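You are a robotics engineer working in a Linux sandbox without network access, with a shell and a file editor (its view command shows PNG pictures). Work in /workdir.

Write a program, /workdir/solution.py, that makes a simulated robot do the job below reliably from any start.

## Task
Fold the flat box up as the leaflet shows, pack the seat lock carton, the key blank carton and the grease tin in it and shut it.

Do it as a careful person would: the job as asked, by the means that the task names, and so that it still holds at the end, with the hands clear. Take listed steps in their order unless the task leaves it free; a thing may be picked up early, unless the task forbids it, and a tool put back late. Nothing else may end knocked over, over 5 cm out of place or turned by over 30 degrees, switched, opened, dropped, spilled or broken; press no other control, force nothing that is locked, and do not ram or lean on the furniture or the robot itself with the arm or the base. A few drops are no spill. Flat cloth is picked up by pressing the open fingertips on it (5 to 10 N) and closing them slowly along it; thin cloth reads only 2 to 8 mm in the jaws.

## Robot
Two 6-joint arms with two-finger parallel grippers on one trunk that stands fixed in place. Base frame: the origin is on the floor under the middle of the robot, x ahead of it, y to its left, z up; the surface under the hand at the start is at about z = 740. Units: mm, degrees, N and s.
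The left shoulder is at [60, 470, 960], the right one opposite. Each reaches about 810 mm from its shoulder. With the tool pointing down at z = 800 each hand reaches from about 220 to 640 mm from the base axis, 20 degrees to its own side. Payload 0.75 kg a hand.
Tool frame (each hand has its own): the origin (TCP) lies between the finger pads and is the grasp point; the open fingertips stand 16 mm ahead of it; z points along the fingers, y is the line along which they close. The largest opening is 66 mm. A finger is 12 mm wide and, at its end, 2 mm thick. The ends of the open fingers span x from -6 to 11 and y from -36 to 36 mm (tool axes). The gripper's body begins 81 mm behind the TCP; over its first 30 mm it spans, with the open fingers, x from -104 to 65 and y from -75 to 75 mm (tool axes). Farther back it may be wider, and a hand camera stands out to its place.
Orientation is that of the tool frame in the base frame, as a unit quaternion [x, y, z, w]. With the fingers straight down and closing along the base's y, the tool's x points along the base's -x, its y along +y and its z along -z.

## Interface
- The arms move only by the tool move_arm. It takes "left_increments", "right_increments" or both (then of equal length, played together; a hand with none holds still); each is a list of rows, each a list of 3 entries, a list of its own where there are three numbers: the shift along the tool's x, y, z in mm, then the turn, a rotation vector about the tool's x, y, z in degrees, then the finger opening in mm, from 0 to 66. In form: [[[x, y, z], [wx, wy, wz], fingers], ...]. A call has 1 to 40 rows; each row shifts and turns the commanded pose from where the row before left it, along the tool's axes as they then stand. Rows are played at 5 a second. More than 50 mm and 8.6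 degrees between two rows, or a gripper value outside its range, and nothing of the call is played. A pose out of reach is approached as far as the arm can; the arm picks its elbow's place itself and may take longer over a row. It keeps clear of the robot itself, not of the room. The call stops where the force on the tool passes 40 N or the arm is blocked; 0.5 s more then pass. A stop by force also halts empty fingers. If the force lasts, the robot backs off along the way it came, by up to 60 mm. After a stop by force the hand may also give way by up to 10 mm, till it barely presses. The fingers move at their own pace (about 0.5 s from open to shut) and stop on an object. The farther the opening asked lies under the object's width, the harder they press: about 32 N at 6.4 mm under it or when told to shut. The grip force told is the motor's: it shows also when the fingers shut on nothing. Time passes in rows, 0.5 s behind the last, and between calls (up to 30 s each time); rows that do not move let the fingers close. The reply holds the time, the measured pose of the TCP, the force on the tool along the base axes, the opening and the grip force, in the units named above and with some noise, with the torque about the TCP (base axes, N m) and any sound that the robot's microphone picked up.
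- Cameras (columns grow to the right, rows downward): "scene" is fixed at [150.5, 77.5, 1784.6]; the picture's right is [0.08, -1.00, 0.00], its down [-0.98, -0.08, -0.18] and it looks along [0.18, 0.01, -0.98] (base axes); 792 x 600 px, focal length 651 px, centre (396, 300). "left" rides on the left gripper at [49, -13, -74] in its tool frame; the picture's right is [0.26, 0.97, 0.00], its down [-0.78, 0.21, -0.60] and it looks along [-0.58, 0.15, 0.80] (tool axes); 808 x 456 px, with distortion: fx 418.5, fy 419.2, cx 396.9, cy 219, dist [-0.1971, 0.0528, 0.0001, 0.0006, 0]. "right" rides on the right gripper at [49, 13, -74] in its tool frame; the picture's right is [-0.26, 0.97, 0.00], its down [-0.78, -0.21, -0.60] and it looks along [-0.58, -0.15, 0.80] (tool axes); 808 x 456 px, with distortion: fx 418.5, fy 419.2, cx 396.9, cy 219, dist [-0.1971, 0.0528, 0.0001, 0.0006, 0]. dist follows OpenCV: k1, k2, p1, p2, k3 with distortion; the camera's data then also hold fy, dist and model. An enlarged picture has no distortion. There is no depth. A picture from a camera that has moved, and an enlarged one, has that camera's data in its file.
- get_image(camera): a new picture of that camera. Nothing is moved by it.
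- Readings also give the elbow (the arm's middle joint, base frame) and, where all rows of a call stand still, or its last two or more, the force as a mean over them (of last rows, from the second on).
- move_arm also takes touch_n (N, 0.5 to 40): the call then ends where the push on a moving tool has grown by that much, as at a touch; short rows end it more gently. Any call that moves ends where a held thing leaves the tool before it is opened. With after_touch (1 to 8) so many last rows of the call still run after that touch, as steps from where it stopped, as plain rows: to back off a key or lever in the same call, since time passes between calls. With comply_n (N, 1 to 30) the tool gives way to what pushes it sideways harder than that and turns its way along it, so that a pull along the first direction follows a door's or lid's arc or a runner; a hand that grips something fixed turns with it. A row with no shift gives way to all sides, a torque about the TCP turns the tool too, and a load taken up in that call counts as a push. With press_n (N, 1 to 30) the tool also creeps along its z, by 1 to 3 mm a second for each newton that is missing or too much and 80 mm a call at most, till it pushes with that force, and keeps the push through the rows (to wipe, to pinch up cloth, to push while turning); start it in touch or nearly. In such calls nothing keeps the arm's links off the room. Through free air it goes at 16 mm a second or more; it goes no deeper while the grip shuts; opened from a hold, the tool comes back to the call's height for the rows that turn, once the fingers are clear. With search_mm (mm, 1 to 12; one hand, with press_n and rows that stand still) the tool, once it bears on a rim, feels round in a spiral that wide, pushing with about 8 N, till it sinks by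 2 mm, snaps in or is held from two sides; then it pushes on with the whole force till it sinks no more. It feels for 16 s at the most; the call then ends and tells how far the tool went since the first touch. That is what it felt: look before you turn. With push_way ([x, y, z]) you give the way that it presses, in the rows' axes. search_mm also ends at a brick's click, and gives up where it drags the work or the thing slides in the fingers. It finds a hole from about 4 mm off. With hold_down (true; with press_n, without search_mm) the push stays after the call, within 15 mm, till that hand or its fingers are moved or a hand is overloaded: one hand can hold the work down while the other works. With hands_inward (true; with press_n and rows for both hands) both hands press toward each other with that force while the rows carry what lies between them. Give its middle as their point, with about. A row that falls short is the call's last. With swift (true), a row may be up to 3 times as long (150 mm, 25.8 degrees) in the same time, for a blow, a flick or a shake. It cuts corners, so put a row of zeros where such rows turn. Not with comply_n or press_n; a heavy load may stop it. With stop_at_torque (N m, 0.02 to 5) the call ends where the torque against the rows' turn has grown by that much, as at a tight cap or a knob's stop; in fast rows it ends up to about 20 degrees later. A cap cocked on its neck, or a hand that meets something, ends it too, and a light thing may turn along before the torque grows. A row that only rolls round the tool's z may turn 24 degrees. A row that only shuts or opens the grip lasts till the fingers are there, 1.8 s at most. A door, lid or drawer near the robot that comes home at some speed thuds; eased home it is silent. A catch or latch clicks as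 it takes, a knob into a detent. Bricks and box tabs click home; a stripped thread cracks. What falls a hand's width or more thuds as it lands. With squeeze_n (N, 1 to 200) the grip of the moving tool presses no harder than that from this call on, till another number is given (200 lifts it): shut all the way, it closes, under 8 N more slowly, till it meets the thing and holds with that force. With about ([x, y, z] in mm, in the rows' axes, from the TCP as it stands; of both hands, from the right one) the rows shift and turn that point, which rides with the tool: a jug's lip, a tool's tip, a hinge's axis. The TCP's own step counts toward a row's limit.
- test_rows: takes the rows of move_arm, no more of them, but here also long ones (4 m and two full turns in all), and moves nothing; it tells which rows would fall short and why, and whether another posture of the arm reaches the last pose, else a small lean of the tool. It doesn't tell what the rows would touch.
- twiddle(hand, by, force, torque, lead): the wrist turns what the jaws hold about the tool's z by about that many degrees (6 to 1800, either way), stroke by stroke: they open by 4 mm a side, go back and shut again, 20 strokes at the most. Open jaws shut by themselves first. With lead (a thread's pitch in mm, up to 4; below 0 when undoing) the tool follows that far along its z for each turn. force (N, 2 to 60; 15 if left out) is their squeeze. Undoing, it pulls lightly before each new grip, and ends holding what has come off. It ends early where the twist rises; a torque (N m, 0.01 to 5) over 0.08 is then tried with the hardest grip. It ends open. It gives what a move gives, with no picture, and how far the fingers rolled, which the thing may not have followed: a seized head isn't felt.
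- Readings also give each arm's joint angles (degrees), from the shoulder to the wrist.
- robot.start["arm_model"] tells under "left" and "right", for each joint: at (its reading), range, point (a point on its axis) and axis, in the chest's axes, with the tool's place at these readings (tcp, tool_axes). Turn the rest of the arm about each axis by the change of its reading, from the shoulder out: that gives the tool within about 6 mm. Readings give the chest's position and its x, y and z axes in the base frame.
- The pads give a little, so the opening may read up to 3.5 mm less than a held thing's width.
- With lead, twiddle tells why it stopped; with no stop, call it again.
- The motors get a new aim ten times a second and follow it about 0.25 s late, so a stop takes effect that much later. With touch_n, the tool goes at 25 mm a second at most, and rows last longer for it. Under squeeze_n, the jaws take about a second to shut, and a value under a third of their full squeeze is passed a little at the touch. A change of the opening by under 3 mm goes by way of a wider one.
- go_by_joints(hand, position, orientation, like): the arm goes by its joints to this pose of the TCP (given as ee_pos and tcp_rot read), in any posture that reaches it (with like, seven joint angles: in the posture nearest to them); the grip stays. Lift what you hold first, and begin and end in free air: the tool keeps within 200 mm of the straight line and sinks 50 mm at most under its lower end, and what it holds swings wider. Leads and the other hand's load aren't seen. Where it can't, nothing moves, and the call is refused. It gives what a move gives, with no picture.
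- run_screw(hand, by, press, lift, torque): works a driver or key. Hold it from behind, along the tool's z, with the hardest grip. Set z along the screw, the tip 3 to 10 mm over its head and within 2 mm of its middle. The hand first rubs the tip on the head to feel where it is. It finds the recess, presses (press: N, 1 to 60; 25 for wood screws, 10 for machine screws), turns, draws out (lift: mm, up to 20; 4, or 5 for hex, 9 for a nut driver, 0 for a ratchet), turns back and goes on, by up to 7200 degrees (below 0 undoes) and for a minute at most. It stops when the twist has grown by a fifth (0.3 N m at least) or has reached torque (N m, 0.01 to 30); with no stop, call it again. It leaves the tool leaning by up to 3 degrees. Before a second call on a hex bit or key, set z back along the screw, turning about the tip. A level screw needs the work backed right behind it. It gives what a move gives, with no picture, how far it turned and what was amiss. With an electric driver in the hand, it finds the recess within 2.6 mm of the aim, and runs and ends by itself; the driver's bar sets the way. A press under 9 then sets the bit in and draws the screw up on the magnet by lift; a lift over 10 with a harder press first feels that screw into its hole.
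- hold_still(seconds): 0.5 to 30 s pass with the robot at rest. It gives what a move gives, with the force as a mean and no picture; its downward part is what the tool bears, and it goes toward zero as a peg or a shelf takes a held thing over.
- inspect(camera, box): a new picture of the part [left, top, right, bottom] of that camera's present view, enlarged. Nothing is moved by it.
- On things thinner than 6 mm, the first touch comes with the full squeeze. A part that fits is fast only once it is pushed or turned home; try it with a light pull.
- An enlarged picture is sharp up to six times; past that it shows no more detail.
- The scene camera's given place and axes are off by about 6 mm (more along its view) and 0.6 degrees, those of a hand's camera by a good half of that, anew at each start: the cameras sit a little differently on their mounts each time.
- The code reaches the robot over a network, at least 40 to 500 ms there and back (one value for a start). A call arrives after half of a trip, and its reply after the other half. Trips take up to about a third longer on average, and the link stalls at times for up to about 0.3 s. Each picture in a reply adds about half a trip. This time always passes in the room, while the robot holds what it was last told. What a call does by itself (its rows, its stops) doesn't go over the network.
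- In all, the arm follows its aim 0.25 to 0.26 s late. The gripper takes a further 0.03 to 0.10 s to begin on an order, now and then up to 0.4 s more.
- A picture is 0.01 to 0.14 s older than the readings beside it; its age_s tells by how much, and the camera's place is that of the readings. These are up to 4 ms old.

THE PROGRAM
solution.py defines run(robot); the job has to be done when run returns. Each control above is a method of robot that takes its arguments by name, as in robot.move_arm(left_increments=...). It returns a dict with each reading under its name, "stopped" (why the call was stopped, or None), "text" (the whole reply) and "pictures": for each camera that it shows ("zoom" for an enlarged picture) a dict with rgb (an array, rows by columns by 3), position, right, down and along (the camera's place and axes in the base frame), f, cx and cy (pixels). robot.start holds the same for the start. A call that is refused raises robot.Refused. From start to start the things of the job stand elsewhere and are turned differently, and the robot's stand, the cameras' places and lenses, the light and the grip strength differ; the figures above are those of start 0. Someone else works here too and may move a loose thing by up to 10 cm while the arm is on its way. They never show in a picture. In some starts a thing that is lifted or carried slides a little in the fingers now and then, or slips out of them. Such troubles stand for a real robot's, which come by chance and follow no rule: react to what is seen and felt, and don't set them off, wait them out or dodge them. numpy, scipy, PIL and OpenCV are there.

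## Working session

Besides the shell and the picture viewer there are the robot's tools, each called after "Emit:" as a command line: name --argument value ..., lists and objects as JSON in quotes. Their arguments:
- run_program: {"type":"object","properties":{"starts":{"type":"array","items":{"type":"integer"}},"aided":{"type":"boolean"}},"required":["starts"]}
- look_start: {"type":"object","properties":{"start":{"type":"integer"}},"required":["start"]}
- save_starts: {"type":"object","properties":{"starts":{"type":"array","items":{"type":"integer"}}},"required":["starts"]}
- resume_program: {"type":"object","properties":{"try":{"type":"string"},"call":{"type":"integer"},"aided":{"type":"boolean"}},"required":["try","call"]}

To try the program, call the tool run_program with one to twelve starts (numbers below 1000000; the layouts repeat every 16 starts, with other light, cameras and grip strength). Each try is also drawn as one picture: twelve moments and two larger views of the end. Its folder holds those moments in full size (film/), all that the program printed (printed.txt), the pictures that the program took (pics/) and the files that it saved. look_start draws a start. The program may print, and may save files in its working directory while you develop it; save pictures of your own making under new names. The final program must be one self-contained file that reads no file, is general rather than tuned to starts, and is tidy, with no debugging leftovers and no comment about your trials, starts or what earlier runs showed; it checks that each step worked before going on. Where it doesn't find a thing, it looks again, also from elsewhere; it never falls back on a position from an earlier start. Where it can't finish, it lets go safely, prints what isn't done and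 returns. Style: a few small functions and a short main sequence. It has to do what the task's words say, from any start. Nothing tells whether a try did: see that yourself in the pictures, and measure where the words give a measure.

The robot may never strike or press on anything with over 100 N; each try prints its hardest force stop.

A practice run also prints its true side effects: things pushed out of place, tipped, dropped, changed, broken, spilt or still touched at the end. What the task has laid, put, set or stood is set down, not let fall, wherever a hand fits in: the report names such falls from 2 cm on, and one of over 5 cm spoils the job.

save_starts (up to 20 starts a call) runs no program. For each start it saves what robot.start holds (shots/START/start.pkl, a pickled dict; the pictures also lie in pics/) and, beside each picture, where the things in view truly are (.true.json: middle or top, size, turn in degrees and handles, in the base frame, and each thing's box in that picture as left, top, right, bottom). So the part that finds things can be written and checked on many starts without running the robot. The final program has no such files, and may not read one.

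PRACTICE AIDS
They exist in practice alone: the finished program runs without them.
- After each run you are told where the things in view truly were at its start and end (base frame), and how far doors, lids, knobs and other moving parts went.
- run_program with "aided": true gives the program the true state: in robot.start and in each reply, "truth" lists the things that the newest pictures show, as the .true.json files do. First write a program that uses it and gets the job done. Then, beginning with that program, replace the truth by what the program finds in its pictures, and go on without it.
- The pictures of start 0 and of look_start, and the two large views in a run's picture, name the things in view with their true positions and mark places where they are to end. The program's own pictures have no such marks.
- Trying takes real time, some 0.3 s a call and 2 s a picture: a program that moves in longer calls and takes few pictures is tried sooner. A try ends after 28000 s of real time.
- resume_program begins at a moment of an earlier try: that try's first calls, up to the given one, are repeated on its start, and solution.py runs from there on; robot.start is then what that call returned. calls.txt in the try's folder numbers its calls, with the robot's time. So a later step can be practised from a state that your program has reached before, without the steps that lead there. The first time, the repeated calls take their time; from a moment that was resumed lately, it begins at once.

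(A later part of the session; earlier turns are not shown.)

View /workdir/runs/087_start215/film.png

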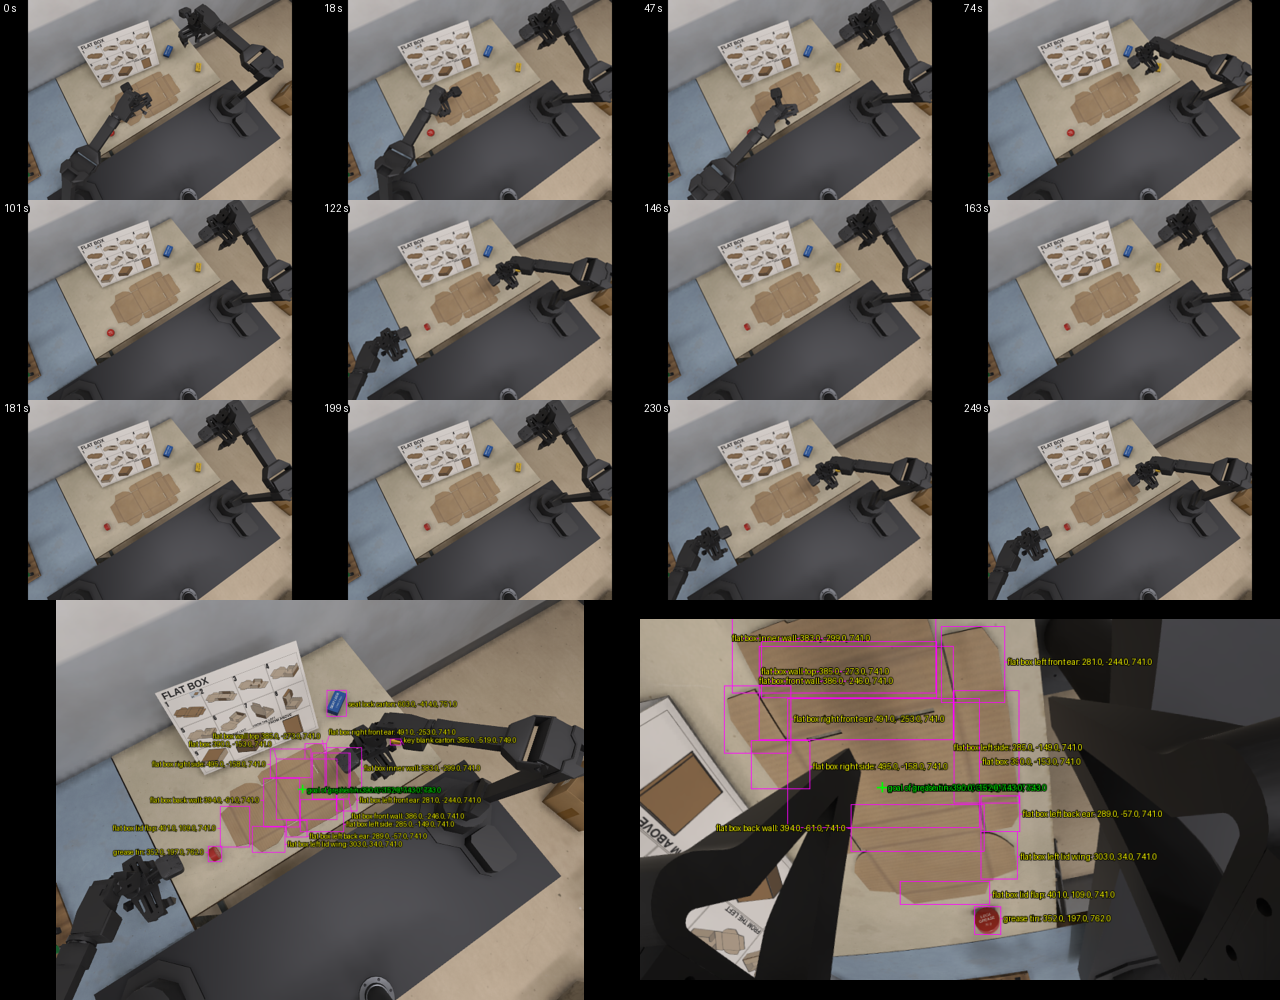

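```bash
cd /workdir; wc -l src/*; grep -n "^def \|^class \|^    def " src/*.py | cut -c1-150
```

```text
  281 src/a_arms.py
  412 src/b_vision.py
  488 src/c_job.py
  375 src/d_skills.py
  128 src/e_main.py
  132 src/z_dev.py
 1816 total
src/a_arms.py:26:class Setback(Exception):
src/a_arms.py:30:class Unfinished(Exception):
src/a_arms.py:34:def turn(vector):
src/a_arms.py:39:def turn_vector(matrix):
src/a_arms.py:43:def cos_sin(angle):
src/a_arms.py:47:def raised(direction, angle):
src/a_arms.py:53:def unit(vector):
src/a_arms.py:59:class Way(NamedTuple):
src/a_arms.py:67:    def moved(self, shift):
src/a_arms.py:70:    def at_least(self, height):
src/a_arms.py:74:def line(start, end, step=22, swing=5):
src/a_arms.py:82:def route(start, end, height):
src/a_arms.py:88:class Arm:
src/a_arms.py:100:    def __init__(self, name, reading):
src/a_arms.py:108:    def chain(self, joints):
src/a_arms.py:118:    def inverse(self, place, axes):
src/a_arms.py:130:    def read(self, reading):
src/a_arms.py:135:    def true_pose(self, joints, error):
src/a_arms.py:140:    def measured(self, reading):
src/a_arms.py:144:    def true_camera(self, told, reading, error):
src/a_arms.py:150:    def solve(self, way):
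src/a_arms.py:156:    def margin(self, ways):
src/a_arms.py:162:    def hides(self, way, eye, points):
src/a_arms.py:169:    def aiming(self, axes, target, distance):
src/a_arms.py:174:    def adopt(self, reading):
src/a_arms.py:180:    def command(self, way):
src/a_arms.py:194:    def learn(self, reading):
src/a_arms.py:203:def rows_for(step):
src/a_arms.py:214:class Rig:
src/a_arms.py:217:    def __init__(self, robot):
src/a_arms.py:222:    def ask(self, control, **arguments):
src/a_arms.py:228:    def send_rows(self, rows, **options):
src/a_arms.py:237:    def play(self, paths, carrying=False):
src/a_arms.py:255:    def glide(self, paths, carrying=False):
src/a_arms.py:261:    def resume(self, arm):
src/a_arms.py:269:    def go(self, arm, way, step=22):
src/a_arms.py:272:    def travel(self, arm, way, height=130, carrying=False):
src/a_arms.py:277:    def grip(self, arm, width, squeeze=200):
src/b_vision.py:11:class Panel(NamedTuple):
src/b_vision.py:18:def both_halves(half):
src/b_vision.py:22:def one_half(points, sign):
src/b_vision.py:48:def rim_samples():
src/b_vision.py:66:class Box:
src/b_vision.py:69:    def __init__(self, lid, state):
src/b_vision.py:80:    def __getitem__(self, name):
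src/b_vision.py:83:    def changed(self, changes):
src/b_vision.py:86:    def world(self, way):
src/b_vision.py:91:    def plan(self, points):
src/b_vision.py:95:    def holds(self, point):
src/b_vision.py:98:    def rim(self, level=CARD / 2, chosen=slice(None)):
src/b_vision.py:105:    def slabs(self):
src/b_vision.py:113:class Camera(NamedTuple):
src/b_vision.py:120:    def project(self, points):
src/b_vision.py:124:    def on_plane(self, pixels, height):
src/b_vision.py:130:def sample(image, pixels):
src/b_vision.py:135:def disc(radius):
src/b_vision.py:139:def grown(mask, radius):
src/b_vision.py:143:def pinhole(picture):
src/b_vision.py:155:class View:
src/b_vision.py:158:    def __init__(self, rgb, camera):
src/b_vision.py:174:    def from_above(self):
src/b_vision.py:183:    def covered(self, solids):
src/b_vision.py:190:    def cardness(self, box):
src/b_vision.py:197:    def flutes(self):
src/b_vision.py:204:def locate(views, box, swing):
src/b_vision.py:224:def find_folds(views, box, expected):
src/b_vision.py:228:    def match(guess, names):
src/b_vision.py:247:class Edges(NamedTuple):
src/b_vision.py:254:    def misses(self, camera, box):
src/b_vision.py:258:def find_edges(view, box, reach):
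src/b_vision.py:283:def fit_box(views, box, loose):
src/b_vision.py:288:    def changed(steps):
src/b_vision.py:291:    def misses(steps):
src/b_vision.py:306:class Stand:
src/b_vision.py:311:    def __init__(self):
src/b_vision.py:314:    def true_camera(self, told, reading, error):
src/b_vision.py:318:class Shot(View):
src/b_vision.py:321:    def __init__(self, mount, picture, reading):
src/b_vision.py:326:    def camera_for(self, error):
src/b_vision.py:330:def adjust(sightings, box, scale):
src/b_vision.py:335:    def unpack(values):
src/b_vision.py:339:    def misses(values):
src/b_vision.py:355:class Item(NamedTuple):
src/b_vision.py:364:    def round(self):
src/b_vision.py:367:    def corners(self):
src/b_vision.py:377:def find_item(view, item):
src/b_vision.py:390:    def beyond(values):
src/b_vision.py:394:    def misses(values):
src/b_vision.py:406:def off_centre(view, item, direction):
src/b_vision.py:408:    def overlap(shift):
src/c_job.py:12:def along(end, lean):
src/c_job.py:17:def across(lean):
src/c_job.py:22:def tip(point, axes, width=0, finger=0, force=ZERO, toward=-Z, inset=0):
src/c_job.py:29:def waiting(arm):
src/c_job.py:35:class Job(Rig):
src/c_job.py:38:    def __init__(self, robot):
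src/c_job.py:47:    def arm(self, end):
src/c_job.py:50:    def headroom(self):
src/c_job.py:54:    def reach(self, end, way):
src/c_job.py:57:    def move(self, end, way, step=22):
src/c_job.py:60:    def shift(self, end, vector):
src/c_job.py:63:    def work(self, end, ways):
src/c_job.py:72:    def hold(self, end, way, force):
src/c_job.py:79:    def keep_holding(self, end):
src/c_job.py:82:    def confirm(self, expected=None):
src/c_job.py:89:    def release(self):
src/c_job.py:95:    def withdraw(self):
src/c_job.py:104:    def send(self, ways):
src/c_job.py:124:    def park(self):
src/c_job.py:127:    def shoot(self, mount):
src/c_job.py:130:    def overview(self, points, control, **arguments):
src/c_job.py:139:    def table_view(self):
src/c_job.py:144:    def inside_view(self):
src/c_job.py:150:    def close_up(self):
src/c_job.py:159:    def look(self, expected=None):
src/c_job.py:179:    def survey(self):
src/c_job.py:187:def find_blank(job):
src/c_job.py:198:def viewpoints(arm, box):
src/c_job.py:215:def sight(job, shot, sightings, reaches):
src/c_job.py:224:def calibrate(job):
src/c_job.py:249:def search(job, items):
src/c_job.py:264:def grasp_way(item, yaw, lean):
src/c_job.py:270:def peering(way):
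src/c_job.py:275:def carry_height(job, start, end):
src/c_job.py:283:def hand_room(box, way):
src/c_job.py:290:def plan_transfer(job, item, goals):
src/c_job.py:308:def set_down(job, arm, item, way, height):
src/c_job.py:318:def transfer(job, item, goals):
src/c_job.py:350:def between(box, goal, share):
src/c_job.py:354:def bare_table(top, things):
src/c_job.py:367:def station(job, y):
src/c_job.py:372:def work_area(job, top, y):
src/c_job.py:380:def free_spots(job, top, item, y):
src/c_job.py:391:def put_aside(job, item, y):
src/c_job.py:400:def make_room(job, y):
src/c_job.py:419:def slide(job, goal):
src/c_job.py:424:    def finger(end, share, press, friction=0.0, height=0):
src/c_job.py:437:def stages(box, goal, step):
src/c_job.py:443:def round_side(sign, end, lean, slant):
src/c_job.py:448:def plan_drag(job, goal):
src/c_job.py:461:def drag(job, arm, path):
src/c_job.py:471:def bring(job, y, slack=SLACK):
src/d_skills.py:5:class Leaf(NamedTuple):
src/d_skills.py:16:    def point(self, angle, radius):
src/d_skills.py:19:    def finger(self, point, force=ZERO, angle=0):
src/d_skills.py:23:    def edge(self, angle, below=0, press=0, lift=0):
src/d_skills.py:29:    def meeting(self, press):
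src/d_skills.py:36:def bite(job, leaf, top):
src/d_skills.py:51:def overbend(job, leaf, name, limit):
src/d_skills.py:53:    def pushing(angle, share=1):
src/d_skills.py:72:def hold_down(job, end, x, y, lean=33, force=15):
src/d_skills.py:77:def side_leaf(sign, x, y, length, lean):
src/d_skills.py:82:def raise_side(job, name):
src/d_skills.py:88:def crease_wing(job, name):
src/d_skills.py:94:def curl(job, end, handle, height, hinge, length, holding, limit):
src/d_skills.py:99:    def low(beyond):
src/d_skills.py:102:    def under(angle, beyond, moment=0):
src/d_skills.py:123:def curl_front(job, name):
src/d_skills.py:128:def curl_flap(job, name):
src/d_skills.py:133:def turn_ear(job, name):
src/d_skills.py:138:    def sweep(angle, force, gap=0):
src/d_skills.py:163:def hold_wall_top(job, lean, y=-65, force=12):
src/d_skills.py:168:def on_panel(end, angles, radius, outside=CARD / 2):
src/d_skills.py:177:def raise_front(job, name):
src/d_skills.py:179:    def outer(y, z, lean=35, forward=0, upward=0, width=66):
src/d_skills.py:182:    def under(angle, radius, *rest):
src/d_skills.py:198:def hold_sides_upright(job):
src/d_skills.py:202:    def on_ears(near, far, over_near, over_far, press_near, press_far, y=70):
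src/d_skills.py:225:def astride(share, width, down=0):
src/d_skills.py:230:def stroke_wall(job):
src/d_skills.py:242:def lock_front(job, name):
src/d_skills.py:244:    def pinch(point, lean):
src/d_skills.py:249:    def roll(front, curl, radius, lean, gap, force):
src/d_skills.py:256:    def lift(front, lean, width):
src/d_skills.py:260:    def press(y, z, lean, gap, force):
src/d_skills.py:289:def seat_tabs(job, name):
src/d_skills.py:294:def level_top(job, name):
src/d_skills.py:299:def raise_back(job, name):
src/d_skills.py:301:    def at_flap(back, flap, width=0, pull=0, radius=26):
src/d_skills.py:319:def swing_lid(job):
src/d_skills.py:321:    def behind(back, lid, radius, gap, lean, force):
src/d_skills.py:334:def tuck_flap(job):
src/d_skills.py:336:    def straddle(slope, flap, radius, lean, back=85, gap=CARD / 2, share=1, down=0):
src/d_skills.py:344:    def on_lid(slope, lean, down, forward=0, width=48, gap=CARD / 2):
src/d_skills.py:347:    def prop(y, z, force=ZERO):
src/d_skills.py:350:    def together(ways):
src/d_skills.py:372:def shut_lid(job, name):
src/e_main.py:5:class Fold(NamedTuple):
src/e_main.py:14:def each_side(action, y, part, least, expected):
src/e_main.py:36:def attempt(job, step, slack):
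src/e_main.py:48:def fold(job, step):
src/e_main.py:57:def lock(job):
src/e_main.py:72:def packed_place(job, item):
src/e_main.py:77:def lies_well(job, item):
src/e_main.py:86:def pack(job):
src/e_main.py:109:def run(robot):
src/z_dev.py:9:def say(*a): LOG.append(' '.join(map(str,a)))
src/z_dev.py:10:def true_box(truth,lid):
src/z_dev.py:27:def abbr(k): return ''.join(w[0] for w in k.split()).upper() if ' ' in k else k
src/z_dev.py:28:def show(t,box=None):
src/z_dev.py:33:class Proxy:
src/z_dev.py:34:    def __init__(s,robot): s.r=robot; s.start=robot.start; s.Refused=robot.Refused
src/z_dev.py:35:    def __getattr__(s,name):
src/z_dev.py:48:def wrap(owner,name,before=None,after=None):
src/z_dev.py:50:    def g(*a,**k):
src/z_dev.py:57:def state(job):
src/z_dev.py:61:def snap(job,tag):
src/z_dev.py:63:def restore(job,s):
src/z_dev.py:69:def init(job,robot):
src/z_dev.py:81:def make_room(job,y):
src/z_dev.py:84:def print(*a,**k): say('PRINT',DEV['calls'],*a); _print(DEV['calls'],*a,**k)
src/z_dev.py:85:def looked(r,job,*a,**k):
src/z_dev.py:88:def begin(job,step=None):
src/z_dev.py:92:def done(r,job,step=None):
src/z_dev.py:97:def brought(job,y,*a): snap(job,'bring'); DEV['tries']+=1; say('  bring',DEV['calls'])
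src/z_dev.py:99:def calibrated(r,job):
src/z_dev.py:108:def peek(job):
src/z_dev.py:110:def worked(r,job,paths,carrying=False):
src/z_dev.py:116:def hands(job,paths,carrying=False):
src/z_dev.py:125:def run(robot):
```

```bash
cd /workdir; sed -n 66,100p runs/087_start215/calls.txt; ls runs/087_start215/pics | grep png | tail -42 | tr '\n' ' '; cat src/e_main.py
```

```text
66 123.1 s go_by_joints
67 124.0 s go_by_joints
68 124.2 s inspect
69 124.4 s get_image
70 124.6 s get_image
71 127.9 s move_arm
72 128.1 s get_image
73 128.3 s get_image
74 133.4 s move_arm
75 134.8 s move_arm
76 135.0 s get_image
77 136.1 s move_arm
78 137.4 s move_arm
79 141.6 s move_arm
80 141.8 s inspect
81 142.0 s get_image
82 142.2 s get_image
83 145.5 s move_arm
84 145.7 s get_image
85 146.0 s get_image
86 151.1 s move_arm
87 152.5 s move_arm
88 152.6 s get_image
89 153.8 s move_arm
90 155.0 s move_arm
91 159.3 s move_arm
92 159.4 s inspect
93 159.7 s get_image
94 159.9 s get_image
95 163.2 s move_arm
96 163.4 s get_image
97 163.7 s get_image
98 168.8 s move_arm
99 170.3 s move_arm
100 170.4 s get_image
089_scene.png 090_scene.png 093_left.png 098_zoom.png 099_left.png 100_right.png 103_scene.png 104_scene.png 107_left.png 112_zoom.png 113_left.png 114_right.png 117_scene.png 118_scene.png 121_left.png 126_zoom.png 127_left.png 128_right.png 130_scene.png 131_scene.png 134_left.png 139_zoom.png 140_left.png 141_right.png 143_scene.png 144_scene.png 147_left.png 152_zoom.png 153_left.png 154_right.png 156_scene.png 157_scene.png 160_left.png 165_zoom.png 166_left.png 167_right.png 169_scene.png 170_scene.png 173_left.png 178_zoom.png 179_left.png 180_right.png 

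# ------------------------------------------------------------------------------------------------ the job

class Fold(NamedTuple):
    """An action, where the box lies for it, the angle that a panel must keep after it, and the angles expected."""
    action: object
    y: float
    panel: str
    least: float
    expected: dict


def each_side(action, y, part, least, expected):
    return [Fold(action, y, f"{side} {part}", least, {f"{side} {part}": expected}) for side in SIDES]


WALLS = [*(f"{side} {part}" for part in ("side", "front ear") for side in SIDES), "front", "top", "inner"]
BACK_EARS = [f"{side} back ear" for side in SIDES]
TRAY_FOLDS = [*each_side(raise_side, TRAY_Y, "side", 65, 70),
              *each_side(turn_ear, TRAY_Y, "back ear", 75, 86),
              *each_side(turn_ear, TRAY_Y, "front ear", 55, 70),
              Fold(curl_front, TRAY_Y, "top", 42, {"top": 60}),
              Fold(raise_front, TRAY_Y, "front", 38, {"front": 47})]
LOCKING = Fold(lock_front, TRAY_Y, "front", 83, dict.fromkeys(WALLS, 90))
SEATING = Fold(seat_tabs, TRAY_Y, "front", 83, dict.fromkeys(WALLS[:4], 76) | dict.fromkeys(WALLS[4:], 50))
LEVELLING = Fold(level_top, TRAY_Y, "top", 90, {})
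LID_FOLDS = [*each_side(turn_ear, TRAY_Y, "back ear", 80, 90),
             *each_side(crease_wing, LID_Y, "wing", 80, 92),
             Fold(curl_flap, LID_Y, "flap", 30, {"flap": 44}),
             Fold(raise_back, PACK_Y, "back", 15, {"back": 24})]
SHUTTING = Fold(shut_lid, LID_Y, "lid", 80, {"back": 88, "lid": 90, "flap": 88})
PLACES = {"seat lock carton": (0, 37, 0), "key blank carton": (37, -19, 0), "grease tin": (-30, -17, 90)}  # x, y, yaw


def attempt(job, step, slack):
    """Carries out an action with the box in its place, and looks at what has come of it."""
    try:
        bring(job, step.y, slack)
        step.action(job, step.panel)
        job.release()
    except Setback as setback:
        print(f"Folding the {step.panel}: {setback}")
        job.withdraw()
    job.look(step.expected)


def fold(job, step):
    """Repeats an action till the pictures show its panel folded far enough."""
    for share in (1, 0.7, 0.7, 0.7, 0.7):
        if job.box[step.panel] < step.least:
            attempt(job, step, share * SLACK)
    if job.box[step.panel] < step.least:
        raise Unfinished(f"the {step.panel} does not stay folded")


def lock(job):
    """Works on the front wall till both its tabs have clicked home. They then hold it and the sides square."""
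    for _ in range(10):
        if job.clicks < 2 and job.box["front"] < LOCKING.least:
            attempt(job, LOCKING, SLACK)
        elif job.clicks < 2:
            attempt(job, SEATING, 3 * SLACK)
    if job.clicks < 2:
        raise Unfinished("the tabs do not click into their slots")
    job.locked = set(WALLS)
    job.box = job.box.changed(dict.fromkeys(WALLS, 90.0))
    attempt(job, LEVELLING, 3 * SLACK)
    job.box = job.box.changed({ear: min(job.box[ear], 75.0) for ear in BACK_EARS})  # they were leant on: fold again


def packed_place(job, item):
    x, y, yaw = PLACES[item.name]
    return item._replace(place=job.box.origin + job.box.axes @ (x, y, CARD), yaw=job.box["yaw"] + yaw)


def lies_well(job, item):
    """Whether an item is in the box, clear of the lid's wings and flap and of the places of those still to come."""
    outline = job.box.plan(item.corners())
    low, high = outline.min(0), outline.max(0)
    places = [job.box.plan(packed_place(job, other).corners()) for other in ITEMS if other.name not in job.packed]
    return (low > (-75, -55)).all() and (high < (75, 69)).all() and not any(
        (low < place.max(0) + 3).all() and (high > place.min(0) - 3).all() for place in places)


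def pack(job):
    """Sets the items on their places in the box, one by one, till all are seen to lie there."""
    for _ in range(12):
        try:
            bring(job, PACK_Y, 0.7 * SLACK)
            goods = search(job, ITEMS)
            job.look()
            job.packed &= {item.name for item in goods if lies_well(job, item)}
            waiting = [item for item in goods if item.name not in job.packed]
            if not waiting:
                return
            item, goals = waiting[0], [packed_place(job, waiting[0])]
            if plan_transfer(job, item, goals):
                transfer(job, item, goals)
                job.packed.add(item.name)
            else:
                put_aside(job, item, PACK_Y)
        except Setback as setback:
            print(f"Packing: {setback}")
            job.withdraw()
    raise Unfinished("the goods do not go into the box")


def run(robot):
    job = Job(robot)
    try:
        calibrate(job)
        make_room(job, TRAY_Y)
        for step in TRAY_FOLDS:
            fold(job, step)
        lock(job)
        for step in LID_FOLDS:
            fold(job, step)
        pack(job)
        fold(job, SHUTTING)
        job.park()
        print("The box is folded, packed and shut.")
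    except (Unfinished, Setback, robot.Refused) as reason:
        with suppress(Setback, robot.Refused):
            job.withdraw()
        missing = [f"the {item.name} is not packed" for item in ITEMS if item.name not in job.packed]
        print(f"Not done ({reason}):", ", ".join(["the box is not folded"] * (not job.locked) + missing
                                                 + ["the lid is not shut"]))
```

```bash
cd /workdir; sed -n 110,202p src/b_vision.py; sed -n 303,412p src/b_vision.py
```

```text
# ------------------------------------------------------------------------------------------------ pictures

class Camera(NamedTuple):
    """A pinhole camera; its axes are right, down and along."""
    place: np.ndarray
    axes: np.ndarray
    focal: float
    centre: np.ndarray

    def project(self, points):
        local = (points - self.place) @ self.axes
        return self.centre + self.focal * local[..., :2] / np.maximum(local[..., 2:], 10)

    def on_plane(self, pixels, height):
        """Where the rays through these pixels meet a level plane."""
        rays = np.concatenate([pixels - self.centre, np.full((*pixels.shape[:-1], 1), self.focal)], -1) @ self.axes.T
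        return self.place + rays * (height - self.place[2]) / rays[..., 2:]


def sample(image, pixels):
    pixels = pixels.astype(np.float32)
    return cv2.remap(image, pixels[..., 0], pixels[..., 1], cv2.INTER_LINEAR)


def disc(radius):
    return cv2.getStructuringElement(cv2.MORPH_ELLIPSE, (2 * int(radius) + 1,) * 2)


def grown(mask, radius):
    return ndimage.distance_transform_edt(~mask) <= radius


def pinhole(picture):
    """A picture of the robot as colours and a camera without distortion."""
    axes = Rotation.from_matrix(np.stack([picture[name] for name in ("right", "down", "along")], 1)).as_matrix()
    rgb, focal, centre = picture["rgb"], picture["f"], np.array([picture["cx"], picture["cy"]]) - 0.5
    if "dist" in picture:
        lens = np.array([[focal, 0, centre[0]], [0, picture["fy"], centre[1]], [0, 0, 1]])
        focal = 0.9 * focal
        ideal = np.array([[focal, 0, centre[0]], [0, focal, centre[1]], [0, 0, 1]])
        rgb = cv2.undistort(rgb, lens, np.array(picture["dist"], float), None, ideal)
    return rgb, Camera(np.array(picture["position"], float), axes, focal, centre)


class View:
    """A picture, with the colour measures that tell card, table, goods and robot apart."""

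    def __init__(self, rgb, camera):
        self.rgb, self.camera = rgb, camera
        self.pixel = (camera.place[2] - TABLE) / camera.focal / max(0.5, -camera.axes[2, 2])  # mm on the table
        self.red, self.green, self.blue = cv2.split(np.log(cv2.GaussianBlur(np.float32(rgb), (0, 0), 0.8) + 4))
        self.tan = self.red - self.blue
        shade = np.percentile(self.red, 85) - self.red
        pink = self.red - 2 * self.green + self.blue  # alike for card and table
        self.goods = {"red": (pink - np.median(pink[shade < 0.65]) > 0.2) & (self.red - self.green > 0.2),
                      "blue": self.tan < -0.5,
                      "yellow": (self.green - self.blue > 0.62) & (self.red - self.green < 0.4)}
        goods = cv2.morphologyEx(np.any(list(self.goods.values()), 0).astype(np.uint8), cv2.MORPH_OPEN, disc(1))
        grey = self.tan < np.percentile(self.tan[shade < 0.65], 30) + 0.05
        robot = (shade > np.where(grey, 0.65, 1.2)) & (goods == 0)
        self.robot = cv2.dilate(cv2.morphologyEx(robot.astype(np.uint8), cv2.MORPH_OPEN, disc(3)), disc(3)) > 0
        self.clear = ~self.robot & (cv2.dilate(goods, disc(3)) == 0)

    def from_above(self):
        """The table as this camera would show it if it looked straight down, at 4 mm a pixel."""
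        place = self.camera.place
        centre = (np.array([640, 760]) - place[1::-1]) / 4
        camera = Camera(place, np.stack([-Y, -X, -Z], 1), (place[2] - TABLE) / 4, centre)
        pixels = np.moveaxis(np.mgrid[:170, :320][::-1], 0, -1)
        smooth = cv2.GaussianBlur(self.rgb, (0, 0), max(0.3, 1.2 / self.pixel))
        return View(sample(smooth, self.camera.project(camera.on_plane(pixels, TABLE))), camera)

    def covered(self, solids):
        """The pixels that some convex solids cover."""
        mask = np.zeros(self.tan.shape, np.uint8)
        for corners in solids:
            cv2.fillConvexPoly(mask, cv2.convexHull(np.int32(16 * self.camera.project(corners))), 1, shift=4)
        return mask > 0

    def cardness(self, box):
        """From 1 on card to -1 on the table, whose colour is taken from round the box; 0 where it is hidden."""
        inside = self.covered(box.slabs())
        ring = grown(inside, 50 / self.pixel) & ~inside & self.clear
        level = np.percentile(self.tan[ring if ring.any() else self.clear], 40)
        return np.float32(np.clip((self.tan - level - 0.11) / 0.06, -1, 1) * self.clear)

    def flutes(self):
        """High along the dark cut edges of raised card."""
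        lines = cv2.morphologyEx(self.red, cv2.MORPH_BLACKHAT, disc(max(2, 3 / self.pixel)))
        lines = cv2.GaussianBlur(lines, (0, 0), 1.2 / self.pixel)
        return np.float32((np.clip(lines / 0.2, 0, 1) - 0.25) * self.clear)


# --------------------------------------------------------------------------------------------- calibration

class Stand:
    """The mount of the scene camera."""
    name = "scene"
    DOUBT = np.array([4, 4, 8, .5, .5, .5])

    def __init__(self):
        self.error = np.zeros(6)

    def true_camera(self, told, reading, error):
        return told._replace(place=told.place + error[:3], axes=turn(error[3:]) @ told.axes)


class Shot(View):
    """A view from a camera on the stand or on an arm, placed by what is known of that mount's errors."""

    def __init__(self, mount, picture, reading):
        rgb, self.told = pinhole(picture)
        self.mount, self.reading = mount, reading
        super().__init__(rgb, self.camera_for(mount.error))

    def camera_for(self, error):
        return self.mount.true_camera(self.told, self.reading, error)


def adjust(sightings, box, scale):
    """Fits the mounts' errors and the blank's place to the edges seen in some shots."""
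    mounts = list(dict.fromkeys(shot.mount for shot in sightings))
    splits = np.cumsum([len(mount.error) for mount in mounts])

    def unpack(values):
        *errors, place = np.split(values, splits)
        return dict(zip(mounts, errors)), box.changed(dict(zip(("x", "y", "yaw"), place)))

    def misses(values):
        errors, guess = unpack(values)
        seen = np.concatenate([edges.misses(shot.camera_for(errors[shot.mount]), guess)
                               for shot, edges in sightings.items()])
        return np.concatenate([np.arctan(seen / scale) * scale] + [3 * errors[m] / m.DOUBT for m in mounts])

    start = np.concatenate([mount.error for mount in mounts] + [[box["x"], box["y"], box["yaw"]]])
    errors, box = unpack(least_squares(misses, start, max_nfev=8, x_scale="jac").x)
    for shot in sightings:
        shot.mount.error = errors[shot.mount]
        shot.camera = shot.camera_for(shot.mount.error)
    return box


# --------------------------------------------------------------------------------------------------- goods

class Item(NamedTuple):
    """One of the things to pack; where it is, its place is the middle of its underside."""
    name: str
    colour: str
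    size: tuple
    place: np.ndarray = None
    yaw: float = 0.0

    @property
    def round(self):
        return self.size[0] == self.size[1]

    def corners(self):
        ring = np.transpose(cos_sin(np.arange(0, 360, 15))) if self.round else product((-1, 1), repeat=2)
        corners = np.array([(x / 2, y / 2, z) for x, y in ring for z in (0, 1)]) * self.size
        return corners @ turn(self.yaw * Z).T + self.place


ITEMS = (Item("seat lock carton", "blue", (85, 42, 22)), Item("key blank carton", "yellow", (62, 34, 18)),
         Item("grease tin", "red", (44, 44, 20)))


def find_item(view, item):
    """The item as it best fits the largest patch of its colour within reach, or None."""
    mask = cv2.morphologyEx(np.uint8(view.goods[item.colour]), cv2.MORPH_OPEN, disc(0.7 / view.pixel))
    mask = cv2.morphologyEx(mask, cv2.MORPH_CLOSE, disc(max(1, 7 / view.pixel)))
    patches = [hull[:, 0] for hull in map(cv2.convexHull, cv2.findContours(mask, cv2.RETR_EXTERNAL, 1)[0])]
    grounds = [np.float32(view.camera.on_plane(patch, TABLE + item.size[2] / 2)[:, :2]) for patch in patches]
    areas = [cv2.contourArea(ground) * (abs(ground.mean(0) - (490, 0)) < (300, 640)).all() for ground in grounds]
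    if max(areas, default=0) < 0.3 * item.size[0] * item.size[1]:
        return None
    patch, (middle, _, slant) = patches[np.argmax(areas)], cv2.minAreaRect(grounds[np.argmax(areas)])
    ways = np.transpose(cos_sin(np.arange(0, 360, 10)))
    hidden = sample(np.float32(view.robot), (patch[(patch @ ways.T).argmax(0)] + 3 * ways)[None])[0]

    def beyond(values):
        outline = view.camera.project(item._replace(place=values[:3], yaw=values[3]).corners())
        return ((outline @ ways.T).max(0) - (patch @ ways.T).max(0) - values[4]) * view.pixel

    def misses(values):
        """Glare and whatever lies in front take away from the patch, so it may fall short of the outline."""
        gaps = beyond(values)
        gaps = np.where(gaps > 0, np.arctan(gaps) * (1 - 0.6 * hidden), gaps)
        return np.r_[gaps, (values[2] - TABLE) / 3, values[4] - 0.7]

    fit = min((least_squares(misses, [*middle, TABLE, yaw, 0], loss="soft_l1") for yaw in (slant, slant + 90)),
              key=lambda fit: fit.cost)
    agrees = np.mean(abs(beyond(fit.x)) < 1 + view.pixel) > 0.55 and beyond(fit.x).min() > -5
    return item._replace(place=fit.x[:3], yaw=fit.x[3]) if agrees else None


def off_centre(view, item, direction):
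    """How far along a direction an item in the fingers lies from where it is thought to be."""
    def overlap(shift):
        expected = view.covered([item.corners() + shift * direction]) & ~view.robot
        return (expected & view.goods[item.colour]).sum() / (1 + (expected | view.goods[item.colour]).sum())

    return abs(max(range(-60, 61, 2), key=overlap))
```

```bash
cd /workdir; cat src/c_job.py
```

```text
# ------------------------------------------------------------------------------------- working at the box

FRONT, LID = -1, 1  # the two ends of the box, and the hands that stand there
WORK_X = 390
TRAY_Y, LID_Y, PACK_Y = 10, -120, -5  # where along its own y the box lies while these are worked on
SLACK = np.array([10, 15, 5])  # how far the box's x, y and yaw may be off that place
WORK_AREAS = ((160, -200, 250), (75, -310, 310))  # half width and ends of what box and hands take up on the table


def along(end, lean):
    """Tool axes with the fingers closing along x and the hand leaning toward its own shoulder."""
    return turn(-end * lean * X) @ turn(-end * 90 * Z) @ DOWN


def across(lean):
    """Tool axes with the fingers closing along y and pointing toward +y by an angle."""
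    return turn(lean * X) @ DOWN


def tip(point, axes, width=0, finger=0, force=ZERO, toward=-Z, inset=0):
    """The way that puts a fingertip (-1 or 1; 0 for the middle) on a point, with its corner that leads."""
    point = np.array(point, float)
    corner = TIP + [5 * np.clip(8 * axes[:, 0] @ toward, -1, 1), finger * width / 2, -inset]
    return Way(point - axes @ corner, axes, width, np.array(force, float), point)


def waiting(arm):
    """Poses high up and to the side, in which a hand is out of the way."""
    return [Way(np.array([x, y * arm.side, z], float), turn(-pitch * Y) @ along(arm.side, 0), 66)
            for x, y, z, pitch in ((330, 470, 1130, 0), (450, 600, 1130, 0), (420, 470, 1380, 60))]


class Job(Rig):
    """The rig together with what is known of the box. One hand may hold the box down while the other works."""

    def __init__(self, robot):
        super().__init__(robot)
        self.stand = Stand()
        self.scene = pinhole(robot.start["pictures"]["scene"])
        self.box = None
        self.locked = set()  # panels that can no longer move
        self.packed = set()  # names of the items that have been set into the box
        self.holder = self.hold_way = None

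    def arm(self, end):
        return self.arms[end * self.box.lid < 0]

    def headroom(self):
        """A height at which the hands pass over the box."""
        return 130 if self.box is None else max(130, self.box.rim()[0][:, 2].max() - TABLE + 70)

    def reach(self, end, way):
        self.travel(self.arm(end), self.box.world(way), self.headroom())

    def move(self, end, way, step=22):
        self.go(self.arm(end), self.box.world(way), step)

    def shift(self, end, vector):
        self.go(self.arm(end), self.arm(end).way.moved(self.box.axes @ vector))

    def work(self, end, ways):
        """Plays ways given in box axes. The holding hand pushes back, so that the box stays put."""
        ways = [self.box.world(way) for way in ways]
        paths = {self.arm(end): ways}
        if self.holder:
            paths[self.holder] = [self.hold_way._replace(force=self.hold_way.force - way.force * [.5, .5, 0])
                                  for way in ways]
        self.play(paths)

    def hold(self, end, way, force):
        """Presses the box down with one hand."""
        self.reach(end, way.moved(6 * Z))
        self.work(end, [way._replace(force=-share * force * Z) for share in (0, .35, .7, 1)])
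        self.keep_holding(end)
        self.holder.heading *= 0.4  # friction would otherwise count toward the force at which the robot stops

    def keep_holding(self, end):
        self.holder, self.hold_way = self.arm(end), self.arm(end).way

    def confirm(self, expected=None):
        """Checks that the box is still under the holding hand."""
        before = self.box
        self.look(expected)
        if np.linalg.norm(self.box.origin - before.origin) > 20:
            raise Setback("the box has moved")

    def release(self):
        arm, way, self.holder = self.holder, self.hold_way, None
        if arm:
            self.play({arm: [way._replace(force=share * way.force) for share in (.6, .2, -.1)]})
            self.go(arm, way.moved(70 * Z))

    def withdraw(self):
        """Gets both hands off the box after a setback, the holding one last."""
        for arm in self.arms:
            if arm is not self.holder and arm.way.place[2] < TABLE + 150:
                free = arm.way.moved(ZERO)._replace(width=max(arm.way.width, 30))
                for ways in ([free, free], line(free, free.moved(15 * Z - 45 * free.axes[:, 2]))):
                    self.send_rows([row for way in ways for row in rows_for({arm: way})])
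        self.release()

    def send(self, ways):
        """Takes arms to poses high over the table."""
        paths = {}
        for arm, way in ways.items():
            path = route(arm.way, way, self.headroom())
            path += line(path[-1], way)
            if arm.margin(path) < 0:
                rise = line(arm.way, arm.way.at_least(self.headroom()))
                if arm.margin(rise) > 0:
                    self.glide({arm: rise})
                arm.commanded = arm.command(way)
                self.resume(arm)
            elif np.linalg.norm(arm.way.place - way.place) > 1:
                paths[arm] = path
        if paths:
            self.glide(paths)
        for arm in ways:
            if arm.unsure and not self.holder:
                self.resume(arm)

    def park(self):
        self.send({arm: waiting(arm)[0] for arm in self.arms})

    def shoot(self, mount):
        return Shot(mount, self.ask(self.robot.get_image, camera=mount.name)["pictures"][mount.name], self.reading)

    def overview(self, points, control, **arguments):
        """A picture by the scene camera. A free arm that would hide some points from it steps aside meanwhile."""
        before, eye = {arm: arm.way for arm in self.arms if arm is not self.holder}, self.scene[1].place
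        self.send({arm: min(way, *waiting(arm), key=lambda option: max(0.15, arm.hides(option, eye, points)))
                   for arm, way in before.items()})
        (picture,) = self.ask(control, camera="scene", **arguments)["pictures"].values()
        self.send(before)
        return Shot(self.stand, picture, self.reading)

    def table_view(self):
        self.park()
        return self.overview(np.array(list(product(range(280, 640, 40), range(-540, 541, 40), [TABLE]))),
                             self.robot.get_image)

    def inside_view(self):
        arm = self.arm(FRONT)
        self.park()
        self.send({arm: arm.aiming(along(arm.side, -5), self.box.origin, 280)})
        return self.shoot(arm)

    def close_up(self):
        """An enlarged picture of the box by the scene camera."""
        rgb, camera = self.scene
        pixels, size = camera.project(self.box.rim()[0]), np.array(rgb.shape[1::-1])
        half = size / 2 * min(1, ((np.ptp(pixels, axis=0) + 70) / size).max())
        middle = np.clip((pixels.min(0) + pixels.max(0)) / 2, half, size - half)
        part = np.r_[middle - half, middle + half].round().tolist()
        return self.overview(self.box.rim()[0], self.robot.inspect, box=part)

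    def look(self, expected=None):
        """Fits the box anew to the scene camera's view and the free hands', with some panels' expected angles."""
        free = [arm for arm in self.arms if arm is not self.holder]
        for height, swing in ((190, 30), (190, 30), (280, 60), (340, 90)):
            self.send({arm: Way(np.array([300, 300 * arm.side, TABLE + height]), along(arm.side, 8), 66)
                       for arm in free})
            views = [self.close_up()] + [self.shoot(arm) for arm in free]
            box = find_folds(views, self.box, expected) if expected else self.box
            spotted = locate(views, box, swing)[0]
            jump = np.linalg.norm(spotted.origin - box.origin) + 2 * abs(spotted["yaw"] - box["yaw"])
            if jump > 25:
                self.box = self.box.changed({name: spotted[name] for name in ("x", "y", "yaw")})
                continue
            loose = [name for name in PANELS if box[name] > 0 and name not in self.locked]
            box, agreeing = fit_box(views, spotted if jump > 8 else box, loose)
            if agreeing >= 30:
                self.box = box
                return
        raise Unfinished("the box cannot be made out")

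    def survey(self):
        """Views of the whole table, one after another from different places."""
        yield self.table_view()
        for y in (300, 480, 130):
            self.send({arm: Way(np.array([300, y * arm.side, 1020.]), turn(15 * Y) @ DOWN, 66) for arm in self.arms})
            yield from map(self.shoot, (*self.arms, self.stand))


def find_blank(job):
    """Finds the flat blank with the scene camera."""
    for view in job.survey():
        if view.mount is job.stand:
            guesses = [locate([view], Box(lid, {"x": 410, "y": 0}), 90)[0] for lid in (1, -1)]
            job.box, share = max((locate([view], guess, 9) for guess in guesses), key=lambda found: found[1])
            if share > 0.6:
                return
    raise Unfinished("the flat box was not found")


def viewpoints(arm, box):
    """Poses, with the wrist turned every way, from which the arm's camera sees the blank."""
    home = np.array([300, 300 * arm.side, 950])
    for lean, roll, pitch, distance, offset in (
            (0, 0, 25, 400, 60), (0, 45, 15, 340, 130), (0, 90, 15, 300, 40), (0, 130, 20, 330, 100),
            (25, 90, 0, 330, -40), (10, 90, 0, 380, 60), (35, 60, 15, 300, 0), (25, 0, 0, 280, 100),
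            (0, -45, 15, 300, 150), (-12, 0, 0, 270, 120), (10, 20, -8, 340, 0)):
        axes = turn(-arm.side * lean * X) @ turn(-arm.side * roll * Z) @ turn(pitch * Y) @ DOWN
        place = arm.aiming(axes, box.origin + 55 * box.axes[:, 1] + offset * arm.side * Y, distance).place
        way = Way(np.clip(place, (250, -500, TABLE + 100), (440, 500, 1100)), axes, 66)
        for _ in range(20):
            if arm.margin(line(arm.way, way)) > 3:
                yield way
                break
            way = way.moved(0.15 * (home - way.place))


def sight(job, shot, sightings, reaches):
    """Adds a shot of the blank to the sightings and fits its mount again."""
    outline = locate([shot], job.box, 9)[0]
    for reach in reaches:
        sightings[shot] = find_edges(shot, outline, reach)
        related = {other: edges for other, edges in sightings.items() if other.mount in (job.stand, shot.mount)}
        outline = job.box = adjust(related, job.box, reach / 3)


def calibrate(job):
    """Learns the errors of both arms and of all cameras from views of the flat blank."""
    for _ in range(3):
        find_blank(job)
        sightings = {}
        sight(job, job.close_up(), sightings, (16, 8, 4))
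        for arm in job.arms:
            for way in viewpoints(arm, job.box):
                job.go(arm, way, 30)
                sight(job, job.shoot(arm), sightings, (16, 8, 4))
            job.park()
        for scale in (10, 1, 1):
            job.box = adjust(sightings, job.box, scale)
            sightings = {shot: find_edges(shot, job.box, 4) for shot in sightings}
        last = job.close_up()
        sightings[last] = find_edges(last, job.box, 4)
        good = [shot.mount for shot, edges in sightings.items()
                if (abs(edges.misses(shot.camera, job.box)) < 1.5).sum() > 40]
        if good.count(job.stand) == 2 and all(good.count(arm) >= 8 for arm in job.arms):
            return
    raise Unfinished("the arms could not be calibrated")


# ------------------------------------------------------------------------------------------ moving things

def search(job, items):
    """Finds some items: those packed by a look into the box, the others from one place after another."""
    found, views = dict.fromkeys(items), job.survey()
    packed = [item for item in items if item.name in job.packed]
    if packed:
        view = job.inside_view()
        found |= {item: find_item(view, item) for item in packed}
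    while not all(found.values()):
        view = next(views, None)
        if not view:
            raise Unfinished(" and ".join(f"the {item.name}" for item in items if not found[item]) + " cannot be found")
        found = {item: seen or find_item(view, item) for item, seen in found.items()}
    return list(found.values())


def grasp_way(item, yaw, lean):
    """The open hand round an item, with the fingertips a little below its middle."""
    axes = turn(yaw * Z) @ turn(lean * Y) @ DOWN
    return Way(item.place + item.size[2] / 2 * Z - axes @ (TIP - 4 * Z), axes, min(66, item.size[1] + 24))


def peering(way):
    """A pose from which the hand's camera sees what a grasp would take."""
    return way.moved(way.axes @ (35, 0, -75)).at_least(80)._replace(width=66)


def carry_height(job, start, end):
    """The height of the TCP at which a held item passes just over what lies on its way."""
    rim = job.box.rim()[0]
    track = np.linspace(start.place, end.place, 20)
    near = np.linalg.norm((rim[:, None] - track)[..., :2], axis=-1).min(1) < 70
    return rim[near, 2].max(initial=TABLE + 25) - TABLE + 36


def hand_room(box, way):
    """How far the gripper's body keeps from the raised card and from the robot's own platform."""
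    body = np.array([(-104, 0, -84), (62, 0, -68), (0, 75, -78), (0, -75, -78), (-50, 0, -84)]) @ way.axes.T + way.place
    to_card = np.linalg.norm(box.rim()[0][:, None] - body, axis=-1).min() - 25
    return min(to_card, np.maximum(body[:, 0] - 190, body[:, 2] - 865).min())


def plan_transfer(job, item, goals):
    """The arm and hand poses for moving an item that keep farthest from all limits, or None."""
    plans = []
    yaws = range(0, 360, 30) if item.round else (item.yaw, item.yaw + 180)
    for lean in (0, -10, 10, -20, 20, -30, 30, -40, 40):
        if plans and max(plan[0] for plan in plans) > 10 - 0.25 * abs(lean):
            break
        for arm, goal, yaw, flip in product(job.arms, goals, yaws, (0, 180)):
            start, end = grasp_way(item, yaw, lean), grasp_way(goal, goal.yaw + flip, lean)
            if min(arm.margin([way]) for way in (start, end, peering(start))) > 0:
                paths = (route(arm.way, peering(start), job.headroom()) + line(peering(start), start),
                         route(start, end, carry_height(job, start, end)) + [end, end.at_least(job.headroom())])
                margin = min(*map(arm.margin, paths), hand_room(job.box, start), hand_room(job.box, end), 10)
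                swing = np.linalg.norm(turn_vector(start.axes.T @ end.axes))
                plans += [(margin - 0.25 * abs(lean) - 0.01 * swing, arm, start, end)] * int(margin > 0)
    return max(plans, key=lambda plan: plan[0])[1:] if plans else None


def set_down(job, arm, item, way, height):
    way = way._replace(width=0)
    job.travel(arm, way.moved(Z), height, carrying=True)
    job.play({arm: [way.moved(-Z)]}, carrying=True)
    if arm.measured(job.reading)[2] > way.place[2] + 10:
        raise Setback(f"something is in the way of the {item.name}")
    job.grip(arm, item.size[1] + 5)
    job.go(arm, way.moved(70 * Z)._replace(width=item.size[1] + 5), 18)


def transfer(job, item, goals):
    """Has a close look at an item and moves it to one of some goals. If it cannot get there, it is put back."""
    for _ in range(4):
        plan = plan_transfer(job, item, goals)
        if not plan:
            raise Setback(f"no arm can take the {item.name} there")
        arm, start, end = plan
        job.travel(arm, peering(start), job.headroom())
        seen = find_item(job.shoot(arm), item)
        if not seen:
            raise Setback(f"the {item.name} is gone")
        swing = 0 if item.round else (seen.yaw - item.yaw + 90) % 180 - 90
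        shift, item = seen.place - item.place, seen
        if np.linalg.norm(shift) < 10 and abs(swing) < 8:
            break
    else:
        raise Setback(f"the {item.name} does not lie still")
    opening = item.size[1] + 10 if job.box.holds(item.place) else start.width
    start = Way(start.place + shift, turn(swing * Z) @ start.axes, opening)
    job.travel(arm, start, start.place[2] - TABLE + 40)
    held = -6 < job.grip(arm, 0, squeeze=15) - item.size[1] < 3
    if not held or off_centre(job.shoot(arm), item, np.cross(start.axes[:, 1], Z)) > 10:
        job.grip(arm, start.width)
        raise Setback(f"missed the {item.name}")
    try:
        set_down(job, arm, item, end, carry_height(job, start, end))
    except Setback:
        if item.size[1] - 6 < job.reading[arm.name + "_width"] < item.size[1] + 3:
            set_down(job, arm, item, start, carry_height(job, start, end))
        raise


def between(box, goal, share):
    return box.changed({name: box[name] + share * (goal[name] - box[name]) for name in ("x", "y", "yaw")})


def bare_table(top, things):
    """The even stretches of the table's colour that lie round some things, and so end at the table's edges."""
    rings = [grown(thing, 14) & ~grown(thing, 3) & top.clear for thing in map(top.covered, things)]
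    if not np.any(rings):
        return rings[0]
    tones = np.stack([top.tan, top.red - top.green, top.green], -1)
    alike = abs(tones - np.median(tones[np.any(rings, 0)], axis=0)) < (0.09, 0.04, 0.4)
    even = cv2.morphologyEx(tones, cv2.MORPH_GRADIENT, disc(1)) < (0.06, 0.04, 0.07)
    stretches = ndimage.label(ndimage.binary_opening((alike & even).all(-1)))[0]
    chosen = [np.bincount(stretches[ring & (stretches > 0)], minlength=1).argmax() for ring in rings]
    return ndimage.binary_closing(np.isin(stretches, chosen) & (stretches > 0))


def station(job, y):
    """The box square to the robot, at some y of its own."""
    return job.box.changed({"x": WORK_X, "y": y * job.box.lid, "yaw": 0})


def work_area(job, top, y):
    """What the box covers on its way to a station, and what the hands take up round it."""
    solids = [corners for share in np.linspace(0, 1, 8) for corners in between(job.box, station(job, y), share).slabs()]
    areas = [np.array([(WORK_X + x, end * job.box.lid, TABLE) for x in (-half, half) for end in ends])
             for half, *ends in WORK_AREAS]
    return top.covered(solids + areas)


def free_spots(job, top, item, y):
    """Some places for an item on bare table, off the work area, as near the middle as they come."""
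    free = bare_table(top, (job.box.slabs(), [item.corners()])) | grown(top.covered([item.corners()]), 4)
    room = np.ones(((item.size[0] + 24) // 4, (item.size[1] + 36) // 4), np.uint8)
    fits = cv2.erode(np.uint8(free & ~grown(work_area(job, top, y), 4)), room, borderValue=0)
    places = top.camera.on_plane(np.argwhere(fits)[:, ::-1].astype(float), TABLE)
    places = places[places[:, 0] > WORK_X]
    order = np.linalg.norm(places - (450, np.copysign(270, item.place[1]), TABLE), axis=1).argsort()
    return [item._replace(place=place, yaw=0.0) for place in places[order[:40:13]]]


def put_aside(job, item, y):
    """Moves an item to a free spot, looking from one place after another for one that an arm reaches."""
    for view in job.survey():
        spots = free_spots(job, view.from_above(), item, y)
        if plan_transfer(job, item, spots):
            return transfer(job, item, spots)
    raise Setback(f"there is no place for the {item.name}")


def make_room(job, y):
    """Puts aside the goods that lie in the work area."""
    top = View(*job.scene).from_above()
    for _ in range(8):
        taken = grown(work_area(job, top, y), 2)
        goods = search(job, [item for item in ITEMS if item.name not in job.packed])
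        hindering = [item for item in goods if (top.covered([item.corners()]) & taken).any()
                     and not (job.locked and job.box.holds(item.place))]
        if not hindering:
            return
        try:
            put_aside(job, hindering[0], y)
        except Setback as setback:
            print(f"Putting the {hindering[0].name} aside: {setback}")
            job.withdraw()
            job.look()
    raise Unfinished("no room could be made for the box")


def slide(job, goal):
    """Slides the blank with a fingertip of each hand on it. They keep far from their shoulders, or they would jam."""
    box, middle = job.box, between(job.box, goal, 0.5)
    x, y = np.clip(middle.axes.T @ (WORK_X * X - middle.origin), (-40, -60, 0), (40, 170, 0))[:2]

    def finger(end, share, press, friction=0.0, height=0):
        spot = np.array([x, y + 85 * end, CARD + height])
        here, ahead = between(box, goal, share), between(box, goal, share + 0.01)
        heading = unit(here.axes.T @ (ahead.origin + ahead.axes @ spot - here.origin) - spot)
        return here.world(tip(spot, along(end, 18), force=press * (friction * heading - Z)))

    for end in (FRONT, LID):
        job.travel(job.arm(end), finger(end, 0, 0, 0, 6), job.headroom())
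    rows = [(0, 0), (0, 5), (0, 10), *((share, 10, 0.7) for share in stages(box, goal, 10)), (1, 10), (1, 5), (1, -1),
            (1, 0, 0, 8), (1, 0, 0, 40)]
    job.play({job.arm(end): [finger(end, *row) for row in rows] for end in (FRONT, LID)})


def stages(box, goal, step):
    """Shares of the way to a goal, about a step apart."""
    length = np.linalg.norm(goal.origin - box.origin) + 3 * abs(goal["yaw"] - box["yaw"])
    return np.linspace(0, 1, 2 + int(length / step))


def round_side(sign, end, lean, slant):
    """The open fingers round a raised side."""
    return tip(81.5 * sign * X + 32 * raised(sign * X, 90 - slant), turn(slant * sign * Y) @ along(end, lean), 50)


def plan_drag(job, goal):
    """The arm and its path for drawing the box along by a raised side, or None."""
    plans = []
    for arm, (side, sign), lean in product(job.arms, SIDES.items(), (0, 15, 30, 40)):
        way = round_side(sign, arm.side * job.box.lid, lean, 0 if job.locked else 10)
        path = [between(job.box, goal, share).world(way) for share in stages(job.box, goal, 15)]
        whole = route(arm.way, path[0], job.headroom()) + path + [path[-1].at_least(job.headroom())]
        margin = min(arm.margin(whole), hand_room(job.box, path[0]), hand_room(goal, path[-1]), 10)
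        if job.box[side + " side"] > 50 and margin > 0:
            plans.append((margin - 0.1 * lean, arm, path))
    return max(plans, key=lambda plan: plan[0])[1:] if plans else None


def drag(job, arm, path):
    job.travel(arm, path[0], job.headroom())
    try:
        job.grip(arm, 0, squeeze=12)
        job.play({arm: [way._replace(width=0) for way in path]})
    finally:
        job.grip(arm, 40)
    job.go(arm, arm.way.moved(45 * Z))


def bring(job, y, slack=SLACK):
    """Brings the box to a station, where both hands reach the next fold."""
    for _ in range(6):
        if (np.abs([station(job, y)[name] - job.box[name] for name in ("x", "y", "yaw")]) < slack).all():
            return
        make_room(job, y)
        job.look()
        goal = between(job.box, station(job, y), min(1, 40 / max(1, abs(job.box["yaw"]))))
        plan = plan_drag(job, goal)
        if plan:
            drag(job, *plan)
        else:
            goal = between(job.box, goal, 110 / max(110, np.linalg.norm(goal.origin - job.box.origin)))
            lead = np.clip((goal["yaw"] - job.box["yaw"]) / 2, -4, 4)  # the blank turns less than the hands do
            slide(job, goal.changed({"yaw": goal["yaw"] + lead}))
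        job.box = goal
        job.look()
    raise Setback("the box does not go to its place")
```

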